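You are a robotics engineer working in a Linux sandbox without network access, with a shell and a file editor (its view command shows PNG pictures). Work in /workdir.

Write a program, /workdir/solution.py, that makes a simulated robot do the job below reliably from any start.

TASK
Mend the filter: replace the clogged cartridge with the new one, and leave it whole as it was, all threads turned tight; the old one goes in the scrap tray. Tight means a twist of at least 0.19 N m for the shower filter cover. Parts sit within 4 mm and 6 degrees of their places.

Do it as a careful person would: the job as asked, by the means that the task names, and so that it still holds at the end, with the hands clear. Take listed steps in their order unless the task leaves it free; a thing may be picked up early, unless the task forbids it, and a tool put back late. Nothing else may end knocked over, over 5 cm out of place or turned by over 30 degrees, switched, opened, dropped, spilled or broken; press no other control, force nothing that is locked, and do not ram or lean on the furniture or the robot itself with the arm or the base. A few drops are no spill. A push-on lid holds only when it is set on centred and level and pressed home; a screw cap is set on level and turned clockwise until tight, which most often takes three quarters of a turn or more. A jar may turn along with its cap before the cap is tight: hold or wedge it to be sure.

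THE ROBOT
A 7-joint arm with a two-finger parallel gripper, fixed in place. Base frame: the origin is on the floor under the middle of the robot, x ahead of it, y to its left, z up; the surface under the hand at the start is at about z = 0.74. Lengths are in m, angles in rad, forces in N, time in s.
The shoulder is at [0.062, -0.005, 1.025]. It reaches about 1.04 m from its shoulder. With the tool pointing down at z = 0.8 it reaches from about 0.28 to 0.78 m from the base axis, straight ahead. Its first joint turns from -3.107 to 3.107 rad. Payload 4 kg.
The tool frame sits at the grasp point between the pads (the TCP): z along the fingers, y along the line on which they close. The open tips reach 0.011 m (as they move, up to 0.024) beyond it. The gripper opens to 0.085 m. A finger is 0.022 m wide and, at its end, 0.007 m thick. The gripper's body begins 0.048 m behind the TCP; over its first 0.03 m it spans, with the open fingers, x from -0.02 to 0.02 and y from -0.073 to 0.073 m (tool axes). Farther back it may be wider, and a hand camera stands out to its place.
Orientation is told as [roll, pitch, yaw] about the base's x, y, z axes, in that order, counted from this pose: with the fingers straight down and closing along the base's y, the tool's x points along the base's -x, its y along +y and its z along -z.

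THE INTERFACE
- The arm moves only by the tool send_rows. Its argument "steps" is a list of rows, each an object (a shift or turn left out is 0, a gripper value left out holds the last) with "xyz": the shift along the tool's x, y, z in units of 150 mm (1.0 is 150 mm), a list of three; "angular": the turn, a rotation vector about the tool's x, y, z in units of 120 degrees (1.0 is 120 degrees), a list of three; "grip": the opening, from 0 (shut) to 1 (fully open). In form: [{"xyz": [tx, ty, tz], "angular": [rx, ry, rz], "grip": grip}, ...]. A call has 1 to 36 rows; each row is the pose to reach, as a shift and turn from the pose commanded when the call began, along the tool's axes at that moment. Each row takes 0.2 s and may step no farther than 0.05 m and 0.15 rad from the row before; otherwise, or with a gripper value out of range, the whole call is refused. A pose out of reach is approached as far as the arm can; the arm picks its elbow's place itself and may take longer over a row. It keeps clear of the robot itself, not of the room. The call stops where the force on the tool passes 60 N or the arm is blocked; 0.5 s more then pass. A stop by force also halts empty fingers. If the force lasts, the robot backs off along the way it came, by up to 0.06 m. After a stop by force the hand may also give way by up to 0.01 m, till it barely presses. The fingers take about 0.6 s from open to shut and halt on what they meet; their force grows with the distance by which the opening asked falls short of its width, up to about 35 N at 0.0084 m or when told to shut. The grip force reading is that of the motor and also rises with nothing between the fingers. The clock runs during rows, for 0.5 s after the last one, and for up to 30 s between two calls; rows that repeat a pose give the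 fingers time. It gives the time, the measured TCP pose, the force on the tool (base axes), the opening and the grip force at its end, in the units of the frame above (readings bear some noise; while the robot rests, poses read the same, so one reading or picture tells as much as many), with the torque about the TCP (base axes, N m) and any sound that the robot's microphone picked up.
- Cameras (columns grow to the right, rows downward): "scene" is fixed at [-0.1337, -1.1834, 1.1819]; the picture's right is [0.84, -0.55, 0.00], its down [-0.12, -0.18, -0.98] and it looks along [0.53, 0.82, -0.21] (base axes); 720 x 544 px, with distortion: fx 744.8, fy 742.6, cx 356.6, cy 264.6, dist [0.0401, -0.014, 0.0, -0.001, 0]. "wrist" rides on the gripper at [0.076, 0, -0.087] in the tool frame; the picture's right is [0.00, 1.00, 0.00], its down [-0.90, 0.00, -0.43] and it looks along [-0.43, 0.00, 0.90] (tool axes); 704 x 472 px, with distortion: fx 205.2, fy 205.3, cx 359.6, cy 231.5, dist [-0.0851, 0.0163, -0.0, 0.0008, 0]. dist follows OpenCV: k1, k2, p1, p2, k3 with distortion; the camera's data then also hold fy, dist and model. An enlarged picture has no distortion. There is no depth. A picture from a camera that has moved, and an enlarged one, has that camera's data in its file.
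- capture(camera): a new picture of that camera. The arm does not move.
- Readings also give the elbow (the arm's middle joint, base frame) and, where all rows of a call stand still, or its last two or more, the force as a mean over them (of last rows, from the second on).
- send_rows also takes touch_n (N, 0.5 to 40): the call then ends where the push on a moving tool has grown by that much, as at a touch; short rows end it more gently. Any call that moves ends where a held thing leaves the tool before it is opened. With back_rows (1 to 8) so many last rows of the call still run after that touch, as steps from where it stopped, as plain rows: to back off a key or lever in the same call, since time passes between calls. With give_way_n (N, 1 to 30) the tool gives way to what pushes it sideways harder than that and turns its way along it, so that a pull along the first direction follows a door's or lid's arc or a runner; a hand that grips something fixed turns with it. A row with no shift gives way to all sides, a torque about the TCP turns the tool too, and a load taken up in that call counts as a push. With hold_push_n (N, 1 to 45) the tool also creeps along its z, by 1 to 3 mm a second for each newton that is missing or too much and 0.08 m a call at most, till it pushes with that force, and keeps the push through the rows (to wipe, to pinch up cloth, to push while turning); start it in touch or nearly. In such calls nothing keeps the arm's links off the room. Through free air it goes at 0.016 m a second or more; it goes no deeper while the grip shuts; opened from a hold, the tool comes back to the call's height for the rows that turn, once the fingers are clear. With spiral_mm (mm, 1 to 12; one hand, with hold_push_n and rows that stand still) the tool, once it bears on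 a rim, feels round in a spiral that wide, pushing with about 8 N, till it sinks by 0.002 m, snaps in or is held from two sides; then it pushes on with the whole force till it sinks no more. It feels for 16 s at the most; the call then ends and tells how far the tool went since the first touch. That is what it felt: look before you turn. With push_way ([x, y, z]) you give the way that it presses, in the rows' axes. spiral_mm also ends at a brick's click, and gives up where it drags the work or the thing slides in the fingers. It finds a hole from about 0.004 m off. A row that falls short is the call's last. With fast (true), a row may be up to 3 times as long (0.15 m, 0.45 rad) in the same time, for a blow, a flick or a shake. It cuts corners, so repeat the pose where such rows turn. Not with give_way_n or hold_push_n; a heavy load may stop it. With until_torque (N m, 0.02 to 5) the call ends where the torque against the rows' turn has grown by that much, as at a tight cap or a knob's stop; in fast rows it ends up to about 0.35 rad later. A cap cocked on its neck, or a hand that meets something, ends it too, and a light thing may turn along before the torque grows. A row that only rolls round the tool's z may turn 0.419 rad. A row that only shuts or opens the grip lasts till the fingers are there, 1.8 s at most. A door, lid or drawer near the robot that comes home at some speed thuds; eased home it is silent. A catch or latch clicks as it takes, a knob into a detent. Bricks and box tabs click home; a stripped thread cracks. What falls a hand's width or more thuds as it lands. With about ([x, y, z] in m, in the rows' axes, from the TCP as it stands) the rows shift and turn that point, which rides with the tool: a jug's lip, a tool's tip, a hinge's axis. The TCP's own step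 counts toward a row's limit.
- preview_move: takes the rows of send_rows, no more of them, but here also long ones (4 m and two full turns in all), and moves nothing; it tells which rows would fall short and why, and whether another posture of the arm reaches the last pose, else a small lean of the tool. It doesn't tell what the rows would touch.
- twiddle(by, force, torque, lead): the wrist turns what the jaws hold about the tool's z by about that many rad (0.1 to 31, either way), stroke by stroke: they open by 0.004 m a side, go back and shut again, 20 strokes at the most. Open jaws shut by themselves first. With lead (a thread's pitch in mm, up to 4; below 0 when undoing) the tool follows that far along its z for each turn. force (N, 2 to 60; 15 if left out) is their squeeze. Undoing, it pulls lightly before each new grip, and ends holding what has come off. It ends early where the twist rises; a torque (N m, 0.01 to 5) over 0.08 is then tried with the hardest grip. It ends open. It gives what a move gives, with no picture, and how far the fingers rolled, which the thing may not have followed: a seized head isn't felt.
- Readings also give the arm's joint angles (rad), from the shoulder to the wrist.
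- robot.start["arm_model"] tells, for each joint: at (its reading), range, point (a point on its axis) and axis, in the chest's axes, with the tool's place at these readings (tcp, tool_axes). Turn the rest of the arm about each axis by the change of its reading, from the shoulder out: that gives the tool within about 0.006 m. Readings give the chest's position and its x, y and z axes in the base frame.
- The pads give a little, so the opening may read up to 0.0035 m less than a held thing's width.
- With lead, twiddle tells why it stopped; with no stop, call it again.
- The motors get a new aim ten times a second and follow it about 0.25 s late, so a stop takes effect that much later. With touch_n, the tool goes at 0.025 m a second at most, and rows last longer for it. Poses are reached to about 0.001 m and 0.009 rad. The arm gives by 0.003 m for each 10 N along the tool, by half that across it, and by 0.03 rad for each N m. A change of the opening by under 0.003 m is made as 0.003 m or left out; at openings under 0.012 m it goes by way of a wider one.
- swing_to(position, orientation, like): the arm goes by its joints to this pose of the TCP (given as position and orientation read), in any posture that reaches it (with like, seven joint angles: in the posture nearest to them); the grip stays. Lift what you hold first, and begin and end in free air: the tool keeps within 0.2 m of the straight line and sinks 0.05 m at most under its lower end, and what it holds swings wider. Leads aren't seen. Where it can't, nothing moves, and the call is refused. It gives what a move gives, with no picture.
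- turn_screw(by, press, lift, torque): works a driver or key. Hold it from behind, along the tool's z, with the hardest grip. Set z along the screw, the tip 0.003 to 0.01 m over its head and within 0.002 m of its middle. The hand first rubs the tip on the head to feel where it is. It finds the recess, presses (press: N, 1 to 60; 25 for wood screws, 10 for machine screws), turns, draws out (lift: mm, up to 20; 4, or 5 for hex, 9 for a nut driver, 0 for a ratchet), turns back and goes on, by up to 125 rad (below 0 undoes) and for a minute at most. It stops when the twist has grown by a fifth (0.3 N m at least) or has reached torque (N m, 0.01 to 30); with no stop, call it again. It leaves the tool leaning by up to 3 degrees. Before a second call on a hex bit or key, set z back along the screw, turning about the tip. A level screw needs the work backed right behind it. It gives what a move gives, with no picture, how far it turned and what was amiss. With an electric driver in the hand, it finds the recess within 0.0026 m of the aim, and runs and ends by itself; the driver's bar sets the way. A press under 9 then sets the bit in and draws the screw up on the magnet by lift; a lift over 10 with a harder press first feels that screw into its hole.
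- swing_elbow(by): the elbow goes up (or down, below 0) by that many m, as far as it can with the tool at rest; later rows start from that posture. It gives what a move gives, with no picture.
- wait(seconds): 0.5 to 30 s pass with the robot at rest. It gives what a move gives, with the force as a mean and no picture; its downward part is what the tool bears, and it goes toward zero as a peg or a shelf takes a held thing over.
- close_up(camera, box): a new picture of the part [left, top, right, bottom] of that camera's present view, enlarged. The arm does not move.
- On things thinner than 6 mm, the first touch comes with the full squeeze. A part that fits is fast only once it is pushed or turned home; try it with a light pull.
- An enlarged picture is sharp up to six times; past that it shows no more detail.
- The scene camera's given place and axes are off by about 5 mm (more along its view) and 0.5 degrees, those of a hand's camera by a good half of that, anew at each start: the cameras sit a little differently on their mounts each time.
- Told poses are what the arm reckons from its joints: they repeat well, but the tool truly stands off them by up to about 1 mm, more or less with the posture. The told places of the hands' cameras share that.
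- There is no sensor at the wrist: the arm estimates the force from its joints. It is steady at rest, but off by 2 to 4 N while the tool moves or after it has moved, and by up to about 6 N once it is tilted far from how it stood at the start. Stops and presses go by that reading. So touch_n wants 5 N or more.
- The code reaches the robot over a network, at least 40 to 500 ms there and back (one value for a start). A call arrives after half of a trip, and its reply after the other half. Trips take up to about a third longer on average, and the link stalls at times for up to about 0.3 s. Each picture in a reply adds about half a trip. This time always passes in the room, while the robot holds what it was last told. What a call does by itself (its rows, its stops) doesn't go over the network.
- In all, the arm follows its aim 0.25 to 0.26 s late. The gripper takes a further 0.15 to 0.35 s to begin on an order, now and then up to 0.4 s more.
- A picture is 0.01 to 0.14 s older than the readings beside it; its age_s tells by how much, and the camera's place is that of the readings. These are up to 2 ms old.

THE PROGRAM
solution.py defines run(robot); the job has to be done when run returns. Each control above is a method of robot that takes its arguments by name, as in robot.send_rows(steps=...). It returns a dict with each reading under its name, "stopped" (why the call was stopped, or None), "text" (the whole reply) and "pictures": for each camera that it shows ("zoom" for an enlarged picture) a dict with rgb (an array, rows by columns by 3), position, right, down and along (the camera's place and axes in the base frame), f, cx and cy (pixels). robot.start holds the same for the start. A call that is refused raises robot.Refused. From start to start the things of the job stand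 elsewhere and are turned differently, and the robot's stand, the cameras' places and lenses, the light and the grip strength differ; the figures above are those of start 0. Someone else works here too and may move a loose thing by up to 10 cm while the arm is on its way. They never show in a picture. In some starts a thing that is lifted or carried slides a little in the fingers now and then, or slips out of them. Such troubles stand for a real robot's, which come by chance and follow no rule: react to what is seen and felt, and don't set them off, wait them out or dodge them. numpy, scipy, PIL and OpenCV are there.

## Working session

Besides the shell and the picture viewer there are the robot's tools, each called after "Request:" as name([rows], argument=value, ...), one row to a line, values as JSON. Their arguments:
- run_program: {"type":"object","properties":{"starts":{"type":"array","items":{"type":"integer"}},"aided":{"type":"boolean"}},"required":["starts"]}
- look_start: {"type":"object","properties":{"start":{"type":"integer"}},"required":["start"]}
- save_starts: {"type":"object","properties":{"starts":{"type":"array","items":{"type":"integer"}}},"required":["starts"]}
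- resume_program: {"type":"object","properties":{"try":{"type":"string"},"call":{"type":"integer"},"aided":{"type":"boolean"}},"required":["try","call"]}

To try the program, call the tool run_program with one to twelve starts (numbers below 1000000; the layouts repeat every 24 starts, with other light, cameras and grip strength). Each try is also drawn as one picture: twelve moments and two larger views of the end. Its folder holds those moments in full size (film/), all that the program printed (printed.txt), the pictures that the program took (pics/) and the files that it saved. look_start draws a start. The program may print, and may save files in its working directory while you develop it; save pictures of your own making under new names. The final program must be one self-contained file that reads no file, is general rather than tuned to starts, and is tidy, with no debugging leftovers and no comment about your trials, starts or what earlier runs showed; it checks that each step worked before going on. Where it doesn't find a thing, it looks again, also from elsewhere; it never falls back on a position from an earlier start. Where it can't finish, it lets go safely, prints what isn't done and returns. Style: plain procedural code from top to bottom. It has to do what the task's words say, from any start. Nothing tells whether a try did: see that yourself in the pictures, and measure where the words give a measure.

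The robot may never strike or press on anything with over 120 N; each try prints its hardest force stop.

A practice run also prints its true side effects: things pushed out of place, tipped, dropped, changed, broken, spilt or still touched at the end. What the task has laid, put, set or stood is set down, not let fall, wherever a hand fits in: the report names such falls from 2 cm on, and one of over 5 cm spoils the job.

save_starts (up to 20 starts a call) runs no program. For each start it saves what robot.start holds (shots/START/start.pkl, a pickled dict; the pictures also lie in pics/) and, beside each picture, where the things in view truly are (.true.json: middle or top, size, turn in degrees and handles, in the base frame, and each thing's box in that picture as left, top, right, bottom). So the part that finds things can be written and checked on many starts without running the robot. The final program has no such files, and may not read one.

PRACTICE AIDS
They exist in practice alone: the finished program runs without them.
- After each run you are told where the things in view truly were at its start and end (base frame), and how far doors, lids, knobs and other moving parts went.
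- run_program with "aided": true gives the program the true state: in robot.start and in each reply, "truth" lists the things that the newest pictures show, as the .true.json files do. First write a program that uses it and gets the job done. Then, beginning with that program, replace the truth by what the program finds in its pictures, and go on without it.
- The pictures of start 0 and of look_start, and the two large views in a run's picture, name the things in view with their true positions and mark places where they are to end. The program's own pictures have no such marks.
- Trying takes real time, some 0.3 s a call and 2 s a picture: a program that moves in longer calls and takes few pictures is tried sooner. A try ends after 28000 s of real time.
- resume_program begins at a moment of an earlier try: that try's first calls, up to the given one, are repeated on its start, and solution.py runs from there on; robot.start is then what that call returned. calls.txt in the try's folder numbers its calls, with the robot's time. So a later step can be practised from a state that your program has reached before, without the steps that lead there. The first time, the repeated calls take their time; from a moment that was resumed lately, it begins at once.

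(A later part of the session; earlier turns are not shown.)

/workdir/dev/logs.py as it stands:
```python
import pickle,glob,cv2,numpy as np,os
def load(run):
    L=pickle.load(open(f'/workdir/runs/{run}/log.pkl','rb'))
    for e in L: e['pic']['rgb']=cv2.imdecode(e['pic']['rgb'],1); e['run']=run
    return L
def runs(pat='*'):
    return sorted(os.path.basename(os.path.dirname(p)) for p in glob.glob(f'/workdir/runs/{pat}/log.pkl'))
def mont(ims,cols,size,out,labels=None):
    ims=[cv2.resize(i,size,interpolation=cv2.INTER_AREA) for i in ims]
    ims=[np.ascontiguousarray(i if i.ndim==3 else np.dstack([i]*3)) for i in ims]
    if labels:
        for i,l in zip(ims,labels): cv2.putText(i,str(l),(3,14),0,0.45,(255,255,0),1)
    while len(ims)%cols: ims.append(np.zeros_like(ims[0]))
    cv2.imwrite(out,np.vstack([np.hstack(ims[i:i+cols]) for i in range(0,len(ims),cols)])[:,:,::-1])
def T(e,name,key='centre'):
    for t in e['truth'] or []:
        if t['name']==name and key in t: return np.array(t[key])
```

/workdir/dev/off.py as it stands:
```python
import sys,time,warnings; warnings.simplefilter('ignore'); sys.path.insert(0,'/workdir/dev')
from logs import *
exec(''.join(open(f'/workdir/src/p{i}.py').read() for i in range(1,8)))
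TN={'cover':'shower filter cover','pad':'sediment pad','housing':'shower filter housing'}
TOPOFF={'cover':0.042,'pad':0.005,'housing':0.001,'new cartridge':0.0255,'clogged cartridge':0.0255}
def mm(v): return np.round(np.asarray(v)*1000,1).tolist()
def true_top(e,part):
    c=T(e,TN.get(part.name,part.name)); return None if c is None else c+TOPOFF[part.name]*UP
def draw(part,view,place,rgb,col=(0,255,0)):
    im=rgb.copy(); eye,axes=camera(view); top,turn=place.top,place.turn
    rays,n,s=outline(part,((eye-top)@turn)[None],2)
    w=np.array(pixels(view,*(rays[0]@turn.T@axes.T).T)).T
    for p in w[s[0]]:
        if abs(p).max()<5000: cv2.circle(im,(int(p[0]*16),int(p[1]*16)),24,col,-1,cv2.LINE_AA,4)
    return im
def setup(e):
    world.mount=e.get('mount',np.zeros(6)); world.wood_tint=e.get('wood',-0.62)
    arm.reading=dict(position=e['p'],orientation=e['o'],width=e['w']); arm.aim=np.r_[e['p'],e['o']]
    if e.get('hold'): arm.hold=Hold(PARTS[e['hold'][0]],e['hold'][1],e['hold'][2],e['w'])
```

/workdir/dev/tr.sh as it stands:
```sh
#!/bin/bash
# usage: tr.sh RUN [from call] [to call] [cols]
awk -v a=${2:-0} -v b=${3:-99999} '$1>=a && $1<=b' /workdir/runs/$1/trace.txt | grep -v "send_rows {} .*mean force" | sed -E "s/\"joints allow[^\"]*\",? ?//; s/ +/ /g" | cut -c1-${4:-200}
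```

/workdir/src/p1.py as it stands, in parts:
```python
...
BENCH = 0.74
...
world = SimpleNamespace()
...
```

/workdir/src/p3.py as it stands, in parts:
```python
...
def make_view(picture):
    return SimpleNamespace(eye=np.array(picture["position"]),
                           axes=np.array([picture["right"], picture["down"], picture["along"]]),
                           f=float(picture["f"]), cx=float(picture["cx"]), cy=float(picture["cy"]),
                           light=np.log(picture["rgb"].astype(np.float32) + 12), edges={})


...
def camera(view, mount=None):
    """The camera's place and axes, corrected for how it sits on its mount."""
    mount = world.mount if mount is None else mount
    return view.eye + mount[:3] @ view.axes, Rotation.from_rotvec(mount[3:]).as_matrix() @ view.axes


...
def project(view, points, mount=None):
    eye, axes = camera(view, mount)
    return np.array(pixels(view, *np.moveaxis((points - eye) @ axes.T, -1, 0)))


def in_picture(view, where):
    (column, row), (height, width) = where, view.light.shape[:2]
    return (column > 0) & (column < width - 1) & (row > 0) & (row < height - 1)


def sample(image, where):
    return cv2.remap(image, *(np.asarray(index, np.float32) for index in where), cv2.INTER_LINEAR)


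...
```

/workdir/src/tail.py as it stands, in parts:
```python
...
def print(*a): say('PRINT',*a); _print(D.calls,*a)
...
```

View /workdir/runs/031_start55/film.png

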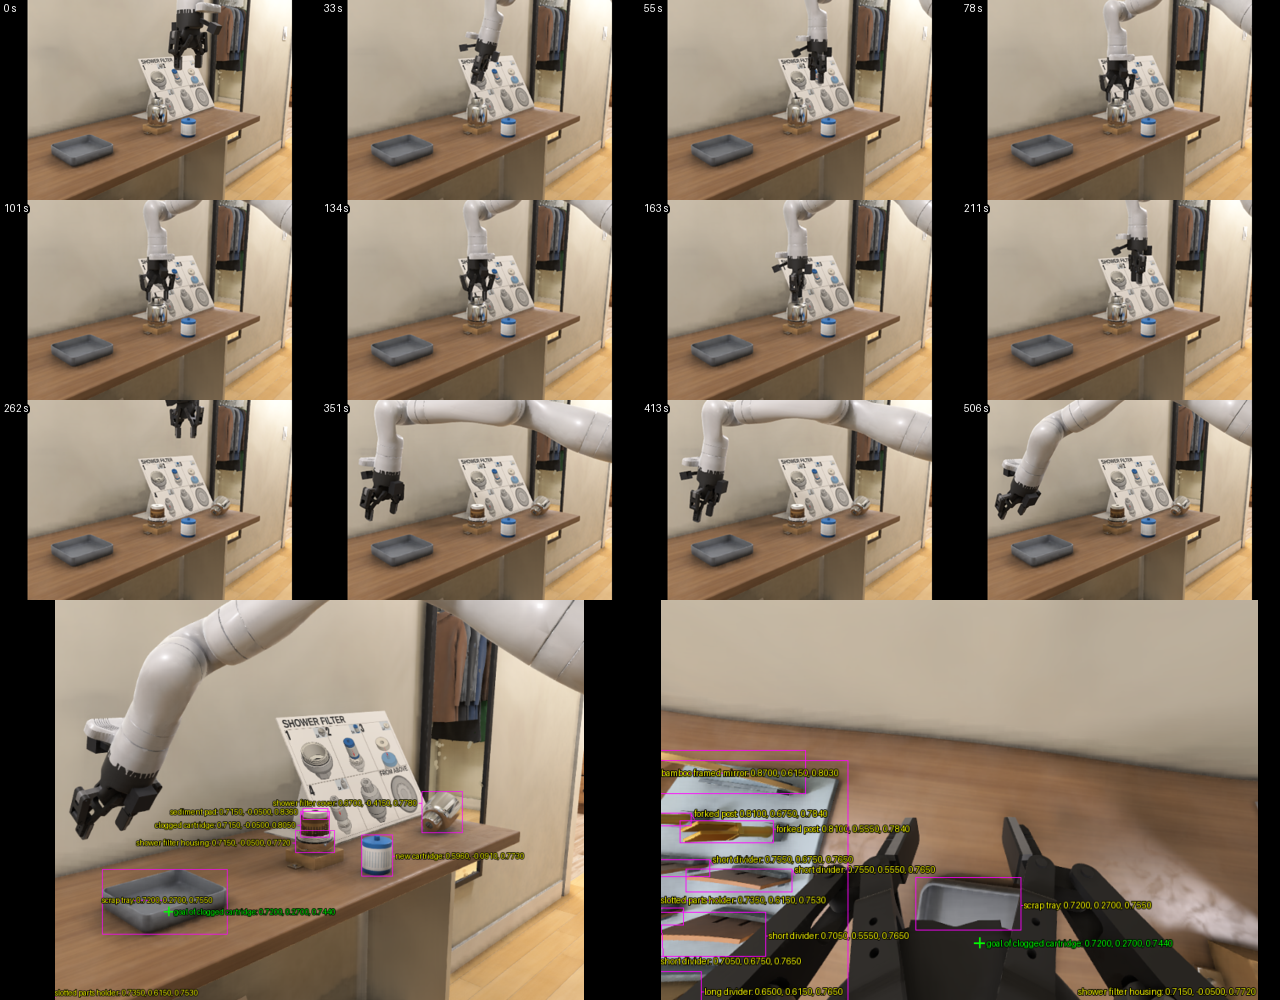

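```bash
cd /workdir && dev/tr.sh 031_start57 117 280 250 | grep -v "preview short"; echo; dev/tr.sh 031_start59 117 365 230 | grep -v "preview short"
```

```text
117 252.2 DROP ('cover', 'set the cover aside') f 0.41 tilt 34 [658.9, 96.0, 943.0]
119 254.5 PRINT Trying to set the cover aside: the cover slipped out of the fingers.
129 268.4 search ['cover [530.7, 125.4, 760.0] tilt 115.0 sc 0.35 err [-191.4, -160.6, -3.3] true tilt 180', 'cover [530.7, 162.4, 760.0] tilt 115.0 sc 0.34 err [-191.4, -123.6, -3.3] true tilt 180', 'cover [618.6, 78.4, 902.0] tilt 14.9 sc 0.20 err 
135 281.2 fit None
141 287.3 fit cover [534.3, 179.3, 759.7] tilt 116.7 sc 0.24 err [-187.2, -106.9, -2.4] true tilt 180
142 287.3 grip cover [499.9, 179.1, 790.3] [0.0, -52.0, -180.0] lean 65
145 292.2 send_rows {} [0.5033, 0.177, 0.8635] [-0.001, -0.791, -2.96] F [1.5, -0.5, -1.8] T [0.06, 0.35, -0.19] w 0.0851 ['out of reach, approached as far as the arm can: row 18 (row 18: joint 6 at its end (1 is at the shoulder); short by 0.002 m an
145 296.5 PRINT Trying to set the cover aside: the arm was stopped: out of reach.
157 313.3 fit None
161 320.6 search ['cover [652.3, 241.6, 760.0] tilt 114.7 sc 0.20 err [5.8, -37.4, -3.4] true tilt 180', 'cover [650.6, 270.4, 760.0] tilt 114.9 sc 0.20 err [3.4, -5.9, -3.3] true tilt 180', 'cover [601.6, 90.6, 893.0] tilt 30.0 sc 0.20 err [-81.6, -
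167 332.2 fit cover [651.3, 264.8, 762.0] tilt 92.1 sc 0.36 err [6.2, -5.3, -17.5] true tilt 180
168 332.2 grip cover [698.4, 280.4, 776.4] [-15.0, 2.0, -158.0] lean -90
177 344.2 fit None
181 350.2 search ['cover [614.7, 84.5, 875.0] tilt 30.3 sc 0.22 err [-66.5, -222.5, 57.7] true tilt 180', 'cover [574.6, 311.3, 760.0] tilt 114.5 sc 0.22 err [-101.4, 62.7, -3.6] true tilt 180', 'cover [611.3, 90.1, 884.0] tilt 30.3 sc 0.20 err [-74.
187 359.9 fit None
193 365.5 fit None
199 370.9 fit None
207 380.7 search ['cover [866.6, 43.5, 760.0] tilt 116.9 sc 0.33 err [220.1, -241.6, -2.0] true tilt 180', 'cover [863.9, 267.3, 760.0] tilt 115.0 sc 0.31 err [217.9, -20.3, -3.2] true tilt 180', 'cover [863.6, 256.9, 760.0] tilt 115.0 sc 0.30 err [2
215 415.2 send_rows {} [0.8089, 0.0534, 0.9765] [0.009, 0.229, 3.014] F [-34.8, -3.9, -11.8] T [0.2, -3.4, 0.08] w 0.0851 ['out of reach, approached as far as the arm can: row 5 (row 5: joint 4 at its end (1 is at the shoulder); short by 0.031 m and 
215 417.5 PRINT Trying to set the cover aside: the arm was stopped: stopped in row 6: the arm was blocked (hand on something outside); the commanded pose is now the measured one.
216 417.5 send_rows {} [0.8089, 0.0535, 0.9765] [0.009, 0.229, 3.012] F [-35.0, -3.7, -12.2] T [0.19, -3.39, 0.08] w 0.0851 ['stops so far: 1']
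217 418.2 send_rows {} [0.8089, 0.0536, 0.9765] [0.009, 0.229, 3.012] F [-35.0, -3.8, -12.3] T [0.2, -3.4, 0.09] w 0.0851 ['stops so far: 1']
218 419.4 send_rows {} [0.5809, 0.2101, 1.1175] [-0.029, 0.0, -1.569] F [1.5, -3.3, -0.3] T [0.37, 0.29, -0.01] w 0.0851 ['stops so far: 1']
220 423.8 send_rows {} [0.5807, -0.1499, 1.1168] [-0.029, 0.002, -1.569] F [0.4, -1.0, 0.4] T [0.1, 0.08, -0.08] w 0.0851 ['stops so far: 1']
223 426.9 send_rows {} [0.6453, 0.1892, 0.8611] [-0.031, 0.0, -1.569] F [0.3, -0.9, -0.4] T [-0.09, 0.0, -0.03] w 0.0851 ['stops so far: 1']
226 431.3 send_rows {} [0.6451, 0.2652, 0.8614] [-0.03, 0.0, -1.569] F [1.0, -2.7, -0.9] T [0.38, 0.14, -0.05] w 0.0851 ['stops so far: 1']
227 433.0 fit None
228 433.0 send_rows {} [0.6015, 0.2703, 1.1164] [-0.026, 0.003, -1.567] F [0.2, -1.7, -0.3] T [0.1, 0.16, -0.08] w 0.0851 ['stops so far: 1']
230 438.2 send_rows {} [0.6413, 0.0797, 1.116] [-0.026, 0.003, -1.567] F [1.4, -1.1, -0.1] T [0.1, 0.24, 0.02] w 0.0851 ['stops so far: 1']
231 441.0 search ['cover [594.8, 311.9, 760.0] tilt 114.8 sc 0.23 err [-90.3, 64.0, -3.4] true tilt 180', 'cover [709.7, 294.9, 760.0] tilt 115.1 sc 0.21 err [-12.4, 7.9, -3.2] true tilt 180', 'cover [611.3, 83.1, 875.0] tilt 30.0 sc 0.21 err [-72.9,
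233 441.0 send_rows {} [0.5501, 0.2467, 0.8637] [-0.024, -0.016, -2.091] F [0.2, -2.2, -0.7] T [0.28, 0.11, 0.05] w 0.0851 ['stops so far: 1']
236 451.5 send_rows {} [0.5887, 0.3122, 0.8634] [-0.025, 0.016, -1.046] F [0.0, -1.7, -0.6] T [0.12, 0.03, -0.14] w 0.0851 ['stops so far: 1']
237 454.6 fit cover [590.9, 319.1, 761.0] tilt 110.2 sc 0.24 err [-94.3, 72.5, -5.5] true tilt 180
238 454.6 grip cover [586.2, 364.8, 790.8] [14.0, 6.0, -92.0] lean -105
239 454.6 send_rows {} [0.5887, 0.3121, 0.8634] [-0.025, 0.016, -1.046] F [0.0, -1.7, -0.6] T [0.12, 0.0, -0.14] w 0.0851 ['stops so far: 1']
240 457.8 send_rows {} [0.5807, 0.3648, 0.8769] [0.222, 0.098, -1.606] F [1.0, -1.3, -0.7] T [0.11, 0.14, 0.0] w 0.0851 ['stops so far: 1']
243 460.2 send_rows {} [0.5851, 0.243, 0.8631] [-0.026, 0.0, -1.569] F [0.1, -0.5, -1.2] T [0.05, 0.05, 0.01] w 0.0851 ['stops so far: 1']
246 462.4 send_rows {} [0.5845, 0.3192, 0.8634] [-0.026, 0.0, -1.569] F [0.5, -0.6, -0.9] T [0.02, 0.14, -0.04] w 0.0851 ['stops so far: 1']
247 464.0 fit cover [594.9, 324.3, 762.3] tilt 94.4 sc 0.25 err [-90.7, 80.2, -15.5] true tilt 180
247 464.0 PRINT Trying to set the cover aside: the cover has moved.
248 464.0 send_rows {} [0.5845, 0.3193, 0.8637] [-0.026, 0.0, -1.569] F [0.7, -0.7, -0.9] T [0.01, 0.17, 0.01] w 0.0851 ['stops so far: 1']
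249 467.0 send_rows {} [0.5845, 0.3193, 0.8637] [-0.026, 0.0, -1.569] F [0.8, -0.7, -0.9] T [0.01, 0.19, 0.01] w 0.0851 ['stops so far: 1']
250 468.2 send_rows {} [0.5807, 0.2102, 1.118] [-0.026, 0.0, -1.569] F [1.3, -1.0, -1.0] T [0.0, 0.3, 0.0] w 0.0851 ['stops so far: 1']
252 470.6 send_rows {} [0.5814, -0.1501, 1.1173] [-0.026, 0.002, -1.569] F [0.7, -1.1, -0.7] T [0.05, 0.29, -0.13] w 0.0851 ['stops so far: 1']
255 473.7 send_rows {} [0.5889, 0.2489, 0.8634] [-0.026, 0.0, -1.569] F [0.7, -1.9, 0.1] T [0.09, 0.21, 0.09] w 0.0851 ['stops so far: 1']
258 478.4 send_rows {} [0.5883, 0.324, 0.8632] [-0.026, 0.0, -1.569] F [1.0, -0.2, -0.4] T [-0.19, 0.13, -0.01] w 0.0851 ['stops so far: 1']
259 480.1 fit cover [599.7, 323.9, 770.4] tilt 90.4 sc 0.42 err [-88.3, 79.7, -10.2] true tilt 180
260 480.1 grip cover [592.9, 365.9, 781.1] [18.0, 34.0, -74.0] lean -55
261 480.1 send_rows {} [0.5882, 0.3242, 0.8632] [-0.026, 0.0, -1.569] F [1.0, -0.2, -0.4] T [-0.19, 0.13, 0.0] w 0.0851 ['stops so far: 1']
262 483.7 send_rows {} [0.5869, 0.3666, 0.8789] [0.283, 0.604, -1.313] F [2.1, -3.0, 1.3] T [0.21, 0.4, 0.07] w 0.0851 ['stops so far: 1']
265 486.7 send_rows {} [0.5936, 0.2485, 0.8633] [-0.026, 0.0, -1.569] F [0.8, -2.6, -0.7] T [0.19, 0.22, -0.02] w 0.0851 ['stops so far: 1']
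268 490.1 send_rows {} [0.5934, 0.3242, 0.8632] [-0.026, 0.0, -1.569] F [-0.2, -1.3, 0.1] T [0.01, -0.08, -0.17] w 0.0851 ['stops so far: 1']
269 491.8 fit cover [600.9, 324.1, 772.2] tilt 90.6 sc 0.44 err [-87.1, 79.9, -8.3] true tilt 180
270 491.8 send_rows {} [0.5871, 0.3659, 0.8788] [0.29, 0.604, -1.314] F [2.7, -3.0, 1.6] T [0.34, 0.34, 0.36] w 0.0851 ['stops so far: 1']
271 496.0 send_rows {} [0.5871, 0.3659, 0.8788] [0.29, 0.604, -1.314] F [2.8, -3.0, 1.6] T [0.34, 0.34, 0.37] w 0.0851 ['stops so far: 1']
272 497.2 send_rows {} [0.5933, 0.3659, 0.8703] [0.318, 0.595, -1.288] F [2.8, -2.6, 3.6] T [-0.06, 0.45, 0.5] w 0.0851 ['stops so far: 1']
273 498.5 send_rows {} [0.5923, 0.3663, 0.8715] [0.317, 0.595, -1.297] F [3.6, -2.7, 2.6] T [0.27, 0.5, 0.43] w 0.0851 ['stops so far: 1']
274 499.7 send_rows {'touch_n': 10} [0.5919, 0.3665, 0.8207] [0.317, 0.595, -1.297] F [3.5, -1.2, 2.4] T [-0.04, 0.59, 0.62] w 0.0851 ['stops so far: 1']
275 502.9 send_rows {'touch_n': 10} [0.5926, 0.3663, 0.7906] [0.311, 0.595, -1.297] F [2.6, -2.2, 3.0] T [0.07, 0.58, 0.34] w 0.0851 ['stops so far: 1', "stopped in row 11: '"]
275 505.7 PRINT Trying to set the cover aside: the open fingers met something.
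276 505.7 send_rows {} [0.5925, 0.3663, 0.7906] [0.312, 0.595, -1.297] F [2.9, -2.1, 2.7] T [0.08, 0.59, 0.34] w 0.0851 ['stops so far: 1']
277 506.4 send_rows {} [0.5923, 0.3663, 0.8706] [0.314, 0.595, -1.296] F [2.7, -2.0, 0.1] T [0.24, 0.34, 0.21] w 0.0851 ['stops so far: 1']
278 508.4 send_rows {} [0.5922, 0.3663, 0.8703] [0.314, 0.595, -1.296] F [2.8, -2.0, 0.1] T [0.24, 0.36, 0.21] w 0.0851 ['stops so far: 1']
279 509.6 send_rows {} [0.5788, 0.2102, 1.1095] [0.005, 0.0, -1.572] F [0.7, -0.2, 0.0] T [-0.14, 0.2, -0.03] w 0.0851 ['stops so far: 1']

118 291.3 DROP ('cover', 'set the cover aside') f 0.76 tilt -20 [657.9, 150.6, 921.9]
119 291.3 send_rows {} [0.6589, 0.1504, 0.927] [-0.007, -0.344, -1.568] F [2.5, 0.3, -0.9] T [-0.14, 0.42, 0.0] w 0.062 ['heard: thud']
120 294.4 PRINT Trying to set the cover aside: the cover slipped out of the fingers.
130 311.6 search ['cover [702.3, 48.2, 893.0] tilt 15.1 sc 0.19 err [109.8, 181.1, 74.4] true tilt 116', 'cover [697.9, 90.1, 902.0] tilt 29.9 sc 0.19 err [105.4, 191.1, 87.6] true tilt 116', 'cover [700.3, 51.6, 884.0] tilt 14.9 
136 325.2 fit None
142 332.4 fit None
148 340.3 fit None
156 354.0 search ['cover [627.4, -111.0, 760.0] tilt 115.8 sc 0.40 err [-1.5, -0.9, 0.3] true tilt 116', 'cover [788.4, 321.5, 760.0] tilt 115.0 sc 0.35 err [233.4, 444.0, -0.3] true tilt 116', 'cover [788.4, 401.9, 760.0] tilt 11
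162 387.8 fit cover [627.4, -110.9, 759.5] tilt 117.5 sc 0.34 err [-1.1, -0.2, 0.9] true tilt 116
163 387.8 grip cover [579.8, -118.2, 792.7] [39.0, -1.0, -138.0] lean 125
174 410.9 gauge cover [603.4, -152.9, 746.1] tilt 140.4 sc 0.16 err [-14.5, -11.6, 0.5] true tilt 113 off [41.0, 0.0, 41.7] lean 125.0 bias 0.0 w 0.074
177 418.6 gauge cover [600.0, -162.1, 847.4] tilt 138.8 sc 0.13 err [-9.9, -17.0, -5.0] true tilt 113 off [41.0, 0.0, 41.7] lean 125.0 bias -2.0 w 0.074
182 432.0 send_rows {'touch_n': 8} [0.6442, 0.1714, 0.7955] [0.681, -0.026, -0.325] F [0.8, -1.3, -0.2] T [0.2, 0.02, 0.19] w 0.074 ["stopped in row 13: '"]
189 448.1 search ['cover [605.2, 222.4, 760.0] tilt 115.8 sc 0.32 err [-1.6, -0.3, 0.3] true tilt 116', 'cover [698.1, 56.1, 893.0] tilt 14.9 sc 0.19 err [57.0, -142.1, 74.4] true tilt 116', 'cover [698.6, 79.8, 875.0] tilt 29.5 s
195 462.7 fit cover [607.1, 223.3, 759.6] tilt 116.5 sc 0.23 err [0.0, 0.4, 0.4] true tilt 116
196 462.7 grip cover [637.7, 208.0, 788.8] [24.0, -55.0, -35.0] lean 60
207 486.1 gauge cover [607.5, 222.4, 758.6] tilt 116.7 sc 0.48 err [0.3, -1.4, -0.5] true tilt 117 off [43.4, -1.0, -10.9] lean 60.0 bias 0.0 w 0.0756
210 493.6 gauge cover [607.7, 222.8, 868.3] tilt 116.7 sc 0.50 err [-0.4, -1.1, 0.2] true tilt 117 off [42.9, -1.0, -11.2] lean 60.0 bias 0.4 w 0.0756
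214 508.6 carried [639.3, 185.1, 823.0] [629.6, 178.3, 875.2] [0.0, 60.0, -150.0]
215 508.6 gauge cover [639.3, 184.8, 918.9] tilt 0.3 sc 0.53 err [-0.8, -0.4, -0.1] true tilt 1 off [42.8, -0.1, -11.9] lean 60.0 bias 0.4 w 0.0756
221 520.3 send_rows {'touch_n': 8} [0.6305, 0.1797, 0.7801] [-0.007, 1.054, -2.621] F [-1.0, -1.0, -3.4] T [0.24, -0.5, 0.2] w 0.0756 ["stopped in row 12: '"]
221 523.7 touch True excess [0.6, 0.1, 0.2]
230 536.5 fit cover [638.2, 185.1, 822.9] tilt 0.4 sc 0.46 err [-0.6, 0.4, -1.1] true tilt 0
230 536.5 == set the pad aside real 426 cpu 86
234 544.7 MOVED [609.9, -178.9, 799.0] new cartridge [611.0, -189.9, 799.0] tilt 0.0 sc 0.54 err [-2.0, 0.1, 0.5] true tilt 0
240 552.8 fit pad [713.9, 50.6, 842.0] tilt 0.0 sc 0.57 err [-1.1, 0.6, 1.0] true tilt 0
241 552.8 grip pad [713.9, 50.6, 855.0] [0.0, 0.0, -90.0] lean 0
249 565.7 gauge pad [713.8, 51.5, 841.1] tilt 0.5 sc 0.56 err [-1.2, 1.5, 0.1] true tilt 0 off [0.6, -0.9, 13.9] lean 0.3 bias 0.0 w 0.046
255 579.7 gauge pad [713.2, 51.1, 870.1] tilt 1.8 sc 0.52 err [-0.8, 0.9, -0.9] true tilt 1 off [-0.3, -0.6, 14.4] lean 1.7 bias 0.9 w 0.046
258 585.2 DROP ('pad', 'set the pad aside') f 0.55 tilt -18 [664.6, -3.4, 849.4]
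260 588.3 PRINT Trying to set the pad aside: the pad slipped out of the fingers.
270 606.2 search ['pad [673.5, -47.3, 749.5] tilt 0.0 sc 0.61 err [-1.5, -1.3, -0.5] true tilt 180', 'pad [733.0, -60.5, 749.5] tilt 0.0 sc 0.15 err [58.0, -14.5, -0.5] true tilt 180', 'pad [691.0, 38.3, 841.0] tilt 30.0 sc 0.12 e
276 613.3 fit pad [674.4, -46.5, 753.1] tilt 0.0 sc 0.46 err [-0.6, -0.5, 3.1] true tilt 180
276 613.3 == put the clogged cartridge in the tray real 481 cpu 93
286 631.7 fit scrap tray [718.6, 370.4, 769.2] tilt 0.0 sc 0.60 err [-1.4, 0.4]
292 639.5 fit clogged cartridge [715.5, 50.7, 830.0] tilt 0.0 sc 0.55 err [-0.5, -0.3, -0.5] true tilt 0
293 639.5 grip clogged cartridge [715.5, 48.4, 825.8] [0.0, 10.0, -90.0] lean 10
300 652.0 gauge clogged cartridge [714.8, 51.5, 830.7] tilt 0.5 sc 0.46 err [-1.2, 0.7, 0.2] true tilt 0 off [3.3, -1.1, -4.1] lean 9.5 bias 0.0 w 0.054
303 657.5 gauge clogged cartridge [714.8, 51.0, 893.4] tilt 0.3 sc 0.47 err [-1.2, 0.9, -1.1] true tilt 0 off [2.3, -0.9, -3.7] lean 10.3 bias 0.9 w 0.054
306 663.2 DROP ('clogged cartridge', 'put the clogged cartridge in the tray') f 0.34 tilt 4 [712.4, 154.5, 895.1]
308 666.3 PRINT Trying to put the clogged cartridge in the tray: the clogged cartridge slipped out of the fingers.
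320 686.2 fit scrap tray [718.5, 370.6, 769.2] tilt 0.0 sc 0.60 err [-1.5, 0.6]
324 693.7 search ['clogged cartridge [712.2, 50.3, 799.0] tilt 0.0 sc 0.43 err [-12.8, -126.7, 0.5] true tilt 0', 'clogged cartridge [704.5, 54.2, 831.0] tilt 15.0 sc 0.37 err [-14.3, -125.1, 33.4] true tilt 0', 'clogged cartridge
330 703.0 fit clogged cartridge [714.2, 52.3, 799.6] tilt 0.0 sc 0.31 err [-10.8, -124.7, 1.1] true tilt 0
331 703.0 grip clogged cartridge [712.0, 52.3, 795.4] [0.0, 10.0, -180.0] lean 10
337 718.8 PRINT Trying to put the clogged cartridge in the tray: the fingers did not close on the clogged cartridge.
350 742.5 fit scrap tray [718.5, 370.5, 769.0] tilt 0.0 sc 0.63 err [-1.5, 0.5]
356 750.4 fit clogged cartridge [715.0, 52.8, 798.3] tilt 6.4 sc 0.47 err [-9.9, -127.0, -0.1] true tilt 0
357 750.4 grip clogged cartridge [716.8, 49.5, 794.2] [-3.0, 9.0, -59.0] lean 15
364 766.4 PRINT Trying to put the clogged cartridge in the tray: the fingers did not close on the clogged cartridge.
```

```bash
cd /workdir && cat > dev/g1.py <<'EOF'
exec(open('/workdir/dev/off.py').read())
def difference(view, before):
    rows, columns = np.indices(view.light.shape[:2])
    eye, axes = camera(view)
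    rays = np.dstack([(columns - view.cx) / view.f, (rows - view.cy) / view.f, 1 + 0 * rows]) @ axes
    ground = eye + rays * ((BENCH - eye[2]) / rays[..., 2:])
    where=project(before,ground)
    return (view.light - sample(before.light, where))*in_picture(before,where)[...,None]
ims=[];lab=[]
for run,lo,hi in (('031_start55',149,157),('031_start57',199,207),('031_start59',148,156)):
    L=load(run); ref=[e for e in L if e['tag']<12]; new=[e for e in L if lo<e['tag']<=hi]
    world.mount=new[0]['mount']
    for a,b in list(zip(ref,new)):
        print(run,b['tag'],mm(np.array(a['p'])-b['p']),mm(np.array(a['o'])-b['o']),b['pic']['rgb'].shape,b['pic']['f'])
        d=difference(make_view(b['pic']),make_view(a['pic']))
        ims.append(np.clip(128+d*200,0,255).astype(np.uint8)); lab.append('%s %d'%(run,b['tag']))
mont(ims,4,(480,322),'/tmp/m.png',lab)
EOF
python dev/g1.py
```

```text
031_start55 151 [0.9, 0.1, 0.0] [0.0, 2.0, -4.0] (474, 704, 3) 321.3
031_start55 153 [-0.1, 0.0, 0.2] [-2.0, 1.0, 3.0] (474, 704, 3) 321.3
031_start55 155 [0.7, -0.2, -0.2] [-2.0, 1.0, 5.0] (474, 704, 3) 321.3
031_start55 157 [0.4, 0.0, -0.3] [0.0, 0.0, 0.0] (474, 704, 3) 321.3
031_start57 201 [1.3, 0.1, -0.1] [-6.0, 3.0, -2.0] (474, 704, 3) 321.3
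031_start57 203 [0.5, 1.1, 0.7] [-3.0, 5.0, -2.0] (474, 704, 3) 321.3
031_start57 205 [0.6, 0.9, 0.1] [-1.0, -1.0, 0.0] (474, 704, 3) 321.3
031_start57 207 [-0.4, 0.4, -0.3] [-1.0, -1.0, -2.0] (474, 704, 3) 321.3
031_start59 150 [-2.5, 1.2, -0.6] [8.0, -4.0, 5.0] (474, 704, 3) 321.3
031_start59 152 [-1.0, 0.5, 0.1] [8.0, -4.0, 5.0] (474, 704, 3) 321.3
031_start59 154 [-0.3, 1.2, 0.6] [8.0, -4.0, 5.0] (474, 704, 3) 321.3
031_start59 156 [0.2, 1.3, 1.5] [8.0, -4.0, 5.0] (474, 704, 3) 321.3
```

View /tmp/m.png

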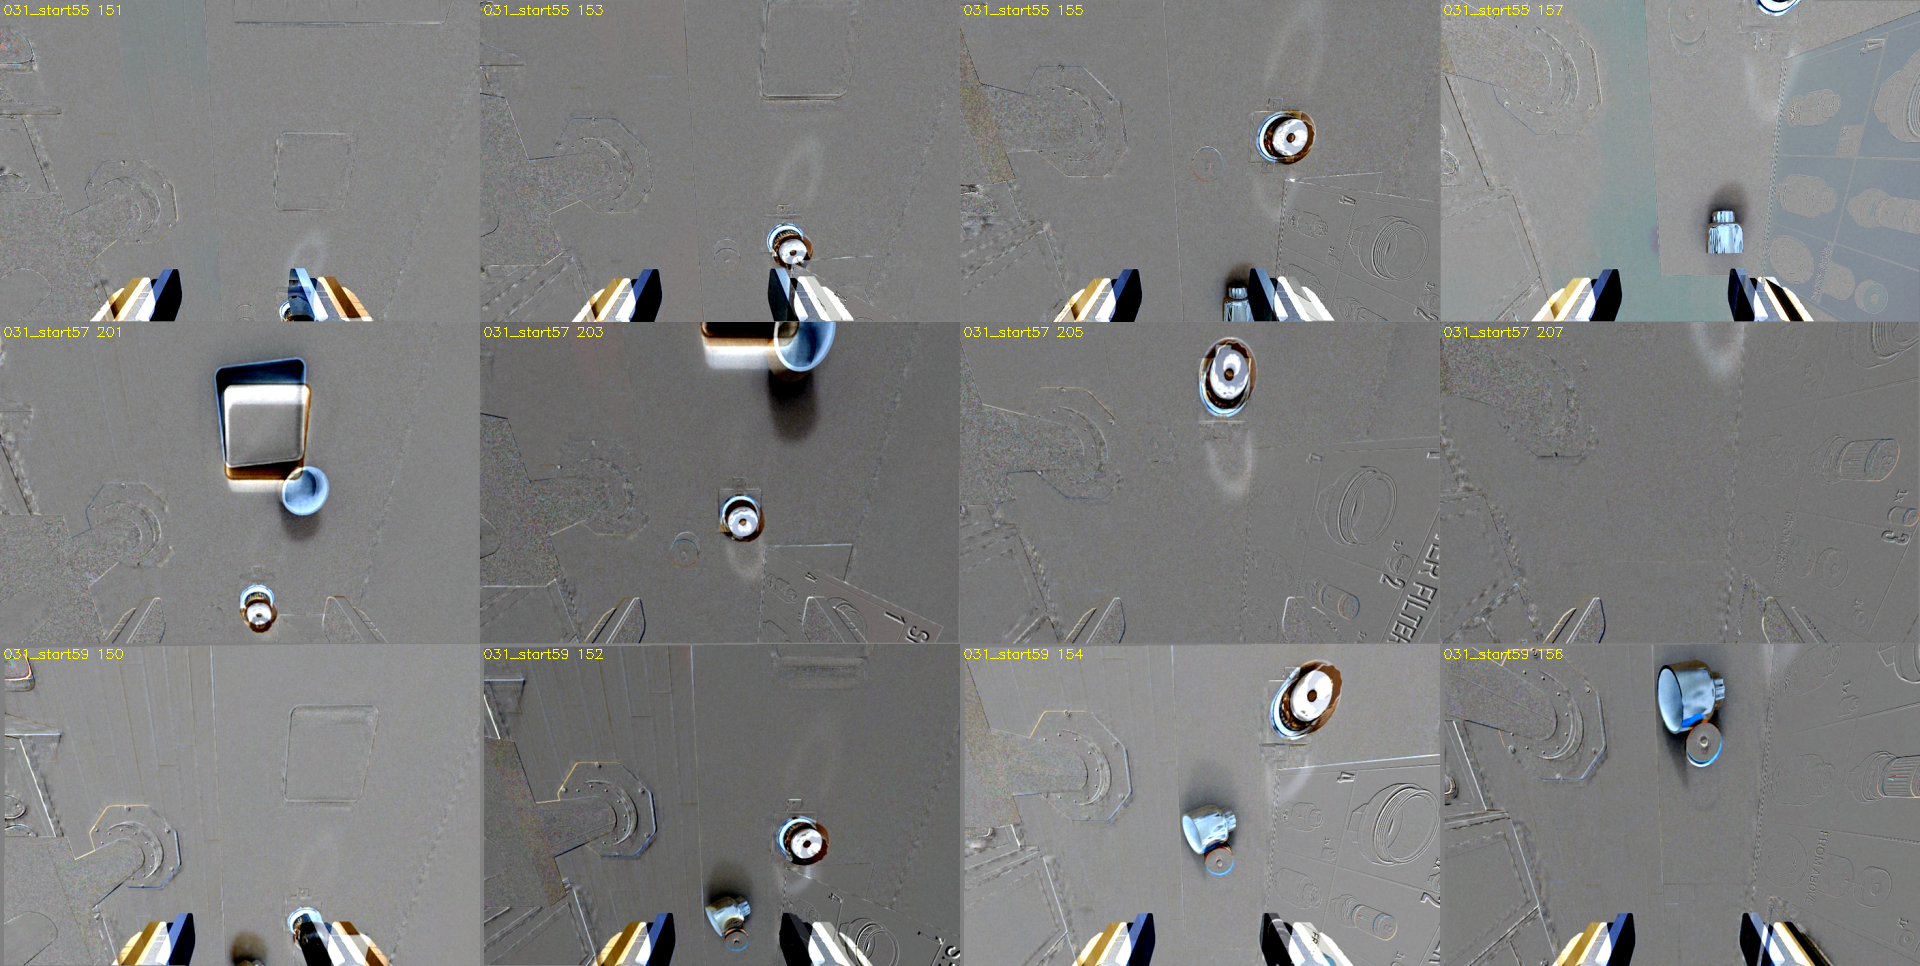

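```bash
cd /workdir; wc -l src/*; cat src/p1.py src/p2.py
```

```text
  139 src/p1.py
  118 src/p2.py
  191 src/p3.py
  187 src/p4.py
  186 src/p5.py
  168 src/p6.py
  247 src/p7.py
   77 src/tail.py
   17 src/x_basin.py
   20 src/x_drop.py
   13 src/x_strip.py
    1 src/x_survey.py
 1364 total
"""Mend the shower filter: swap its clogged cartridge for the new one and close it tight again.

A pose of the hand is [x, y, z, roll, pitch, yaw]. A place of a part is the middle of its top face
and the rotation from upright to how it stands. All is in the base frame, in m, rad and N.
"""
import itertools
import math
from collections import namedtuple
from types import SimpleNamespace

import cv2
import numpy as np
from scipy.optimize import least_squares
from scipy.spatial.transform import Rotation

UP = np.array([0.0, 0.0, 1.0])
UPRIGHT = np.eye(3)

# The robot.
POINTING_DOWN = np.diag([-1.0, 1.0, -1.0])
SHOULDER = np.array([0.06, 0.0, 1.025])
ARM_LENGTH = 0.73       # shoulder to wrist
HAND_LENGTH = 0.31      # wrist to TCP
PINCH = 0.013           # TCP to the spot of the pads that takes a part
FULL_OPENING = 0.085
CAMERA_OFFSET = 0.076
MOST_LEAN = math.radians(72)      # of the hand against a part that it can still stand on the bench
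EASY_YAW = -math.pi / 2
EASY_JOINTS = [0.0, 0.5, 0.0, 1.1, 0.0, 1.5, 1.57]

# The bench and the filter.
BENCH = 0.74
SURVEY_HEIGHT = BENCH + 0.37
TRAVEL_HEIGHT = BENCH + 0.095     # clears any loose part, wherever it is put
CLOSED_HEIGHT = BENCH + 0.129     # top of the cover when screwed down
THREAD_PITCH = 0.002
THREAD_TURNS = 3
TIGHT_TWIST = 0.4

# The map of the bench.
CELL = 0.005
MAP_CORNER = np.array([0.0, -0.7, BENCH])
MAP_SHAPE = (220, 280, 80)
GROUND = MAP_CORNER + CELL * np.moveaxis(np.indices((*MAP_SHAPE[:2], 1)), 0, -1)[:, :, 0]
CROWDING = np.array([12, 3, 1.5, 0.8, 0.4, 0.2, 0])     # cost of a gap of so many cells

Place = namedtuple("Place", "top turn score", defaults=(UPRIGHT, 0.0))
Hold = namedtuple("Hold", "part offset lean width bias", defaults=(0.0,))

arm = SimpleNamespace()
world = SimpleNamespace()


class Setback(Exception):
    """A step did not work out, and may be tried again."""


# ---------------------------------------------------------------------------------------------
# The parts

def rim(radius, height, face=0, wall=1, flutes=0.0, squareness=2):
    """A closed edge: its points, its tangents and the normals of the two faces that meet there."""
    angle = np.linspace(0, 2 * np.pi, round(2 * np.pi * radius / 0.001), endpoint=False)
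    out = np.stack([np.cos(angle), np.sin(angle), 0 * angle], 1)
    size = (radius + flutes * np.cos(12 * angle)) / np.linalg.norm(out, squareness, axis=1)
    points = out * size[:, None] + height * UP
    tangents = np.roll(points, -1, 0) - np.roll(points, 1, 0)
    return np.stack([points, tangents, wall * out, 0 * out + face * UP], 1)


def make_part(name, radius, height, rims, **details):
    """Describe a part.

    crest: how far it stands above its top face. wall: the heights between which its side is straight.
    seat: the height of its top in the filter. grips: (depth under the top, width) from above and
    from the side. lying: its tilt and the height of its top when toppled. spins: its turns about its
    own axis that look different. coolness: the range of its colour. least: the match that shows it.
    """
    part = dict(crest=0.0, wall=None, shoulder=None, grips=None, lying=None, spins=[0], coolness=(-1.0, 0.9), least=0.3)
    return SimpleNamespace(name=name, radius=radius, height=height, rims=np.concatenate(rims), **{**part, **details})


def make_cartridge(name, **details):
    rims = [rim(0.02675, 0, 1), rim(0.02675, -0.008), rim(0.02675, -0.05), rim(0.02675, -0.059, -1),
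            rim(0.005, 0.008, 1)]
    return make_part(name, 0.02675, 0.059, rims, crest=0.008, wall=(0.0, -0.059), seat=BENCH + 0.091,
                     grips=[(0.017, 0.0535), (0.022, 0.0535)], lying=(90, 0.027), **details)


OLD = make_cartridge("clogged cartridge", least=0.2)
NEW = make_cartridge("new cartridge", coolness=(0.9, 3.0))
PAD = make_part("pad", 0.0235, 0.0095, [rim(0.0235, 0, 1), rim(0.0235, -0.009, -1), rim(0.007, 0, 1, 0)],
                seat=BENCH + 0.101, grips=[(0.0, 0.046)], coolness=(0.2, 0.9), least=0.35)
COVER = make_part("cover", 0.0373, 0.083,
                  2 * [rim(0.0193, 0, 1, flutes=0.0006), rim(0.00985, 0, 1, 0, flutes=0.0003)]
                  + [rim(0.021, -0.003, flutes=0.0007), rim(0.0373, -0.083, -1)],
                  wall=(-0.037, -0.083), shoulder=0.018, seat=CLOSED_HEIGHT + THREAD_TURNS * THREAD_PITCH,
                  grips=[(0.0085, 0.043), (0.05, 0.0745)], lying=(115, 0.02), spins=[0, 10, 20], least=0.2)
HOUSING = make_part("housing", 0.0375, 0.033, 2 * [rim(0.011, 0, 1, 0), rim(0.0158, 0, 1, 0)] + [rim(0.032, 0.0255, 1)],
                    crest=0.026)
TRAY = make_part("scrap tray", 0.09, 0.03, [rim(half, 0, 1, squareness=14) for half in (0.067, 0.07)],
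                 spins=range(0, 90, 10), coolness=(0.3, 0.9))
PARTS = {part.name: part for part in (OLD, NEW, PAD, COVER, HOUSING, TRAY)}


def unit(vector):
    return vector / np.linalg.norm(vector)


def spin(degrees):
    return Rotation.from_rotvec(math.radians(degrees) * UP).as_matrix()


def tilt_of(turn):
    return math.degrees(math.acos(np.clip(turn[2, 2], -1, 1)))


def is_toppled(place):
    return tilt_of(place.turn) > 45


def apart(a, b):
    """Distance seen from above."""
    return np.linalg.norm(np.asarray(a)[..., :2] - np.asarray(b)[..., :2], axis=-1)


def square(centre, half, step):
    """A level grid of points round a centre."""
    offsets = np.arange(-round(half / step), round(half / step) + 1) * step
    return centre + np.array([(x, y, 0) for x in offsets for y in offsets])


def body_points(part):
    """Points that fill the part, in its own frame."""
    rings = [rim(part.radius * share, height)[::8, 0] for share in (1.0, 0.5)
             for height in np.linspace(part.crest, -part.height, 4)]
    return np.concatenate(rings)


# ---------------------------------------------------------------------------------------------
# Moving the arm

def rotation(poses):
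    return Rotation.from_euler("xyz", poses[..., 3:]).as_matrix() @ POINTING_DOWN


def bearing(points):
    return np.arctan2(points[..., 1] - SHOULDER[1], points[..., 0] - SHOULDER[0])


def poses_of(positions, axes):
    """Poses for these positions and tool axes, with the yaw wound as the wrist can follow it."""
    angles = Rotation.from_matrix(axes @ POINTING_DOWN).as_euler("xyz")
    angles[..., 2] = bearing(positions) - (bearing(positions) - angles[..., 2]) % (2 * np.pi)
    return np.concatenate([positions, angles], -1)


def at_height(pose, z):
    return np.r_[pose[:2], z, pose[3:]]


def measured():
    pose = np.r_[arm.reading["position"], arm.reading["orientation"]]
    pose[5] += 2 * np.pi * round((arm.aim[5] - pose[5]) / (2 * np.pi))
    return pose


def rows_to(poses):
    axes = rotation(arm.aim)
    shifts = (poses[:, :3] - arm.aim[:3]) @ axes / 0.15
    turns = Rotation.from_matrix(axes.T @ rotation(poses)).as_rotvec() / math.radians(120)
    return [{"xyz": shift.tolist(), "angular": turn.tolist()} for shift, turn in zip(shifts, turns)]


def send(rows, end, **options):
    """Send rows that lead to the pose end; True if they ran through. Notices a lost hold."""
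    arm.reading = arm.robot.send_rows(steps=rows, **options)
    arm.aim = np.array(end)
    complete = not arm.reading["stopped"] and "out of reach" not in arm.reading["text"]
    if not complete:
        arm.aim = measured()
    if arm.hold and ("left the tool" in arm.reading["text"] or arm.reading["width"] < arm.hold.width - 0.01):
        part = arm.hold.part
        world.places[part.name] = Place(np.r_[held_top()[:2], BENCH + part.height])
        world.strayed.add(part.name)
        arm.hold = None
        raise Setback(f"the {part.name} slipped out of the fingers")
    return complete


def subdivide(path, step, turn):
    """Evenly paced poses along a path of poses, its first one left out."""
    legs = np.diff(path, axis=0)
    paces = np.maximum(np.linalg.norm(legs[:, :3], axis=1) / step, np.abs(legs[:, 3:]).sum(1) / turn)
    clock = np.r_[0, np.cumsum(paces + 1e-6)]
    ticks = np.linspace(0, clock[-1], math.ceil(clock[-1]) + 1)[1:]
    return np.stack([np.interp(ticks, clock, column) for column in path.T], 1)


def follow(path, step, turn=0.13, **options):
    """Go along a path, by step and turn a row, and come to rest; False if something ended it early."""
    poses = subdivide(np.vstack([arm.aim, path]), step, turn)
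    poses = np.vstack([poses, poses[-1], poses[-1]])
    for chunk in np.array_split(poses, math.ceil(len(poses) / 23)):
        if not send(rows_to(chunk), chunk[-1], **options):
            return False
    return True


def move(path, step=0.04, turn=0.13):
    if not follow(path, step, turn):
        raise Setback(f"the arm was stopped: {arm.reading['stopped'] or 'out of reach'}")


def settle(pose):
    """Come to a nearby pose in free air, and correct by the measured pose."""
    move(pose, 0.01, 0.05)
    for _ in range(2):
        error = np.abs(measured() - pose)
        if error[:3].max() < 0.0005 and error[3:].max() < 0.006:
            break
        arm.aim = measured()
        move(pose, 0.01, 0.05)


def lower(z, force):
    """Go straight down to z, but no farther than a touch of that force; True at a touch."""
    return not follow(at_height(arm.aim, z), 0.004, touch_n=force)


def set_fingers(opening):
    send([{"grip": min(opening / FULL_OPENING, 1.0)}], arm.aim)


def reachable(pose):
    poses = subdivide(np.array([arm.aim, pose]), 0.1, 0.4)
    return "would fall short" not in arm.robot.preview_move(steps=rows_to(poses))


def held_top():
    pose = measured()
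    return pose[:3] + rotation(pose) @ arm.hold.offset


def take_easy_posture():
    """Swing high over the bench, into a posture that leaves the wrist room to turn either way."""
    pose = np.array([0.5, 0.0, SURVEY_HEIGHT, 0.0, 0.0, EASY_YAW])
    if arm.aim[2] < SURVEY_HEIGHT - 0.1:
        move(at_height(arm.aim, SURVEY_HEIGHT - 0.1))
    try:
        arm.reading = arm.robot.swing_to(position=pose[:3].tolist(), orientation=pose[3:].tolist(), like=EASY_JOINTS)
    except arm.robot.Refused:
        move(pose)
    arm.aim = pose
    arm.aim = measured()
```

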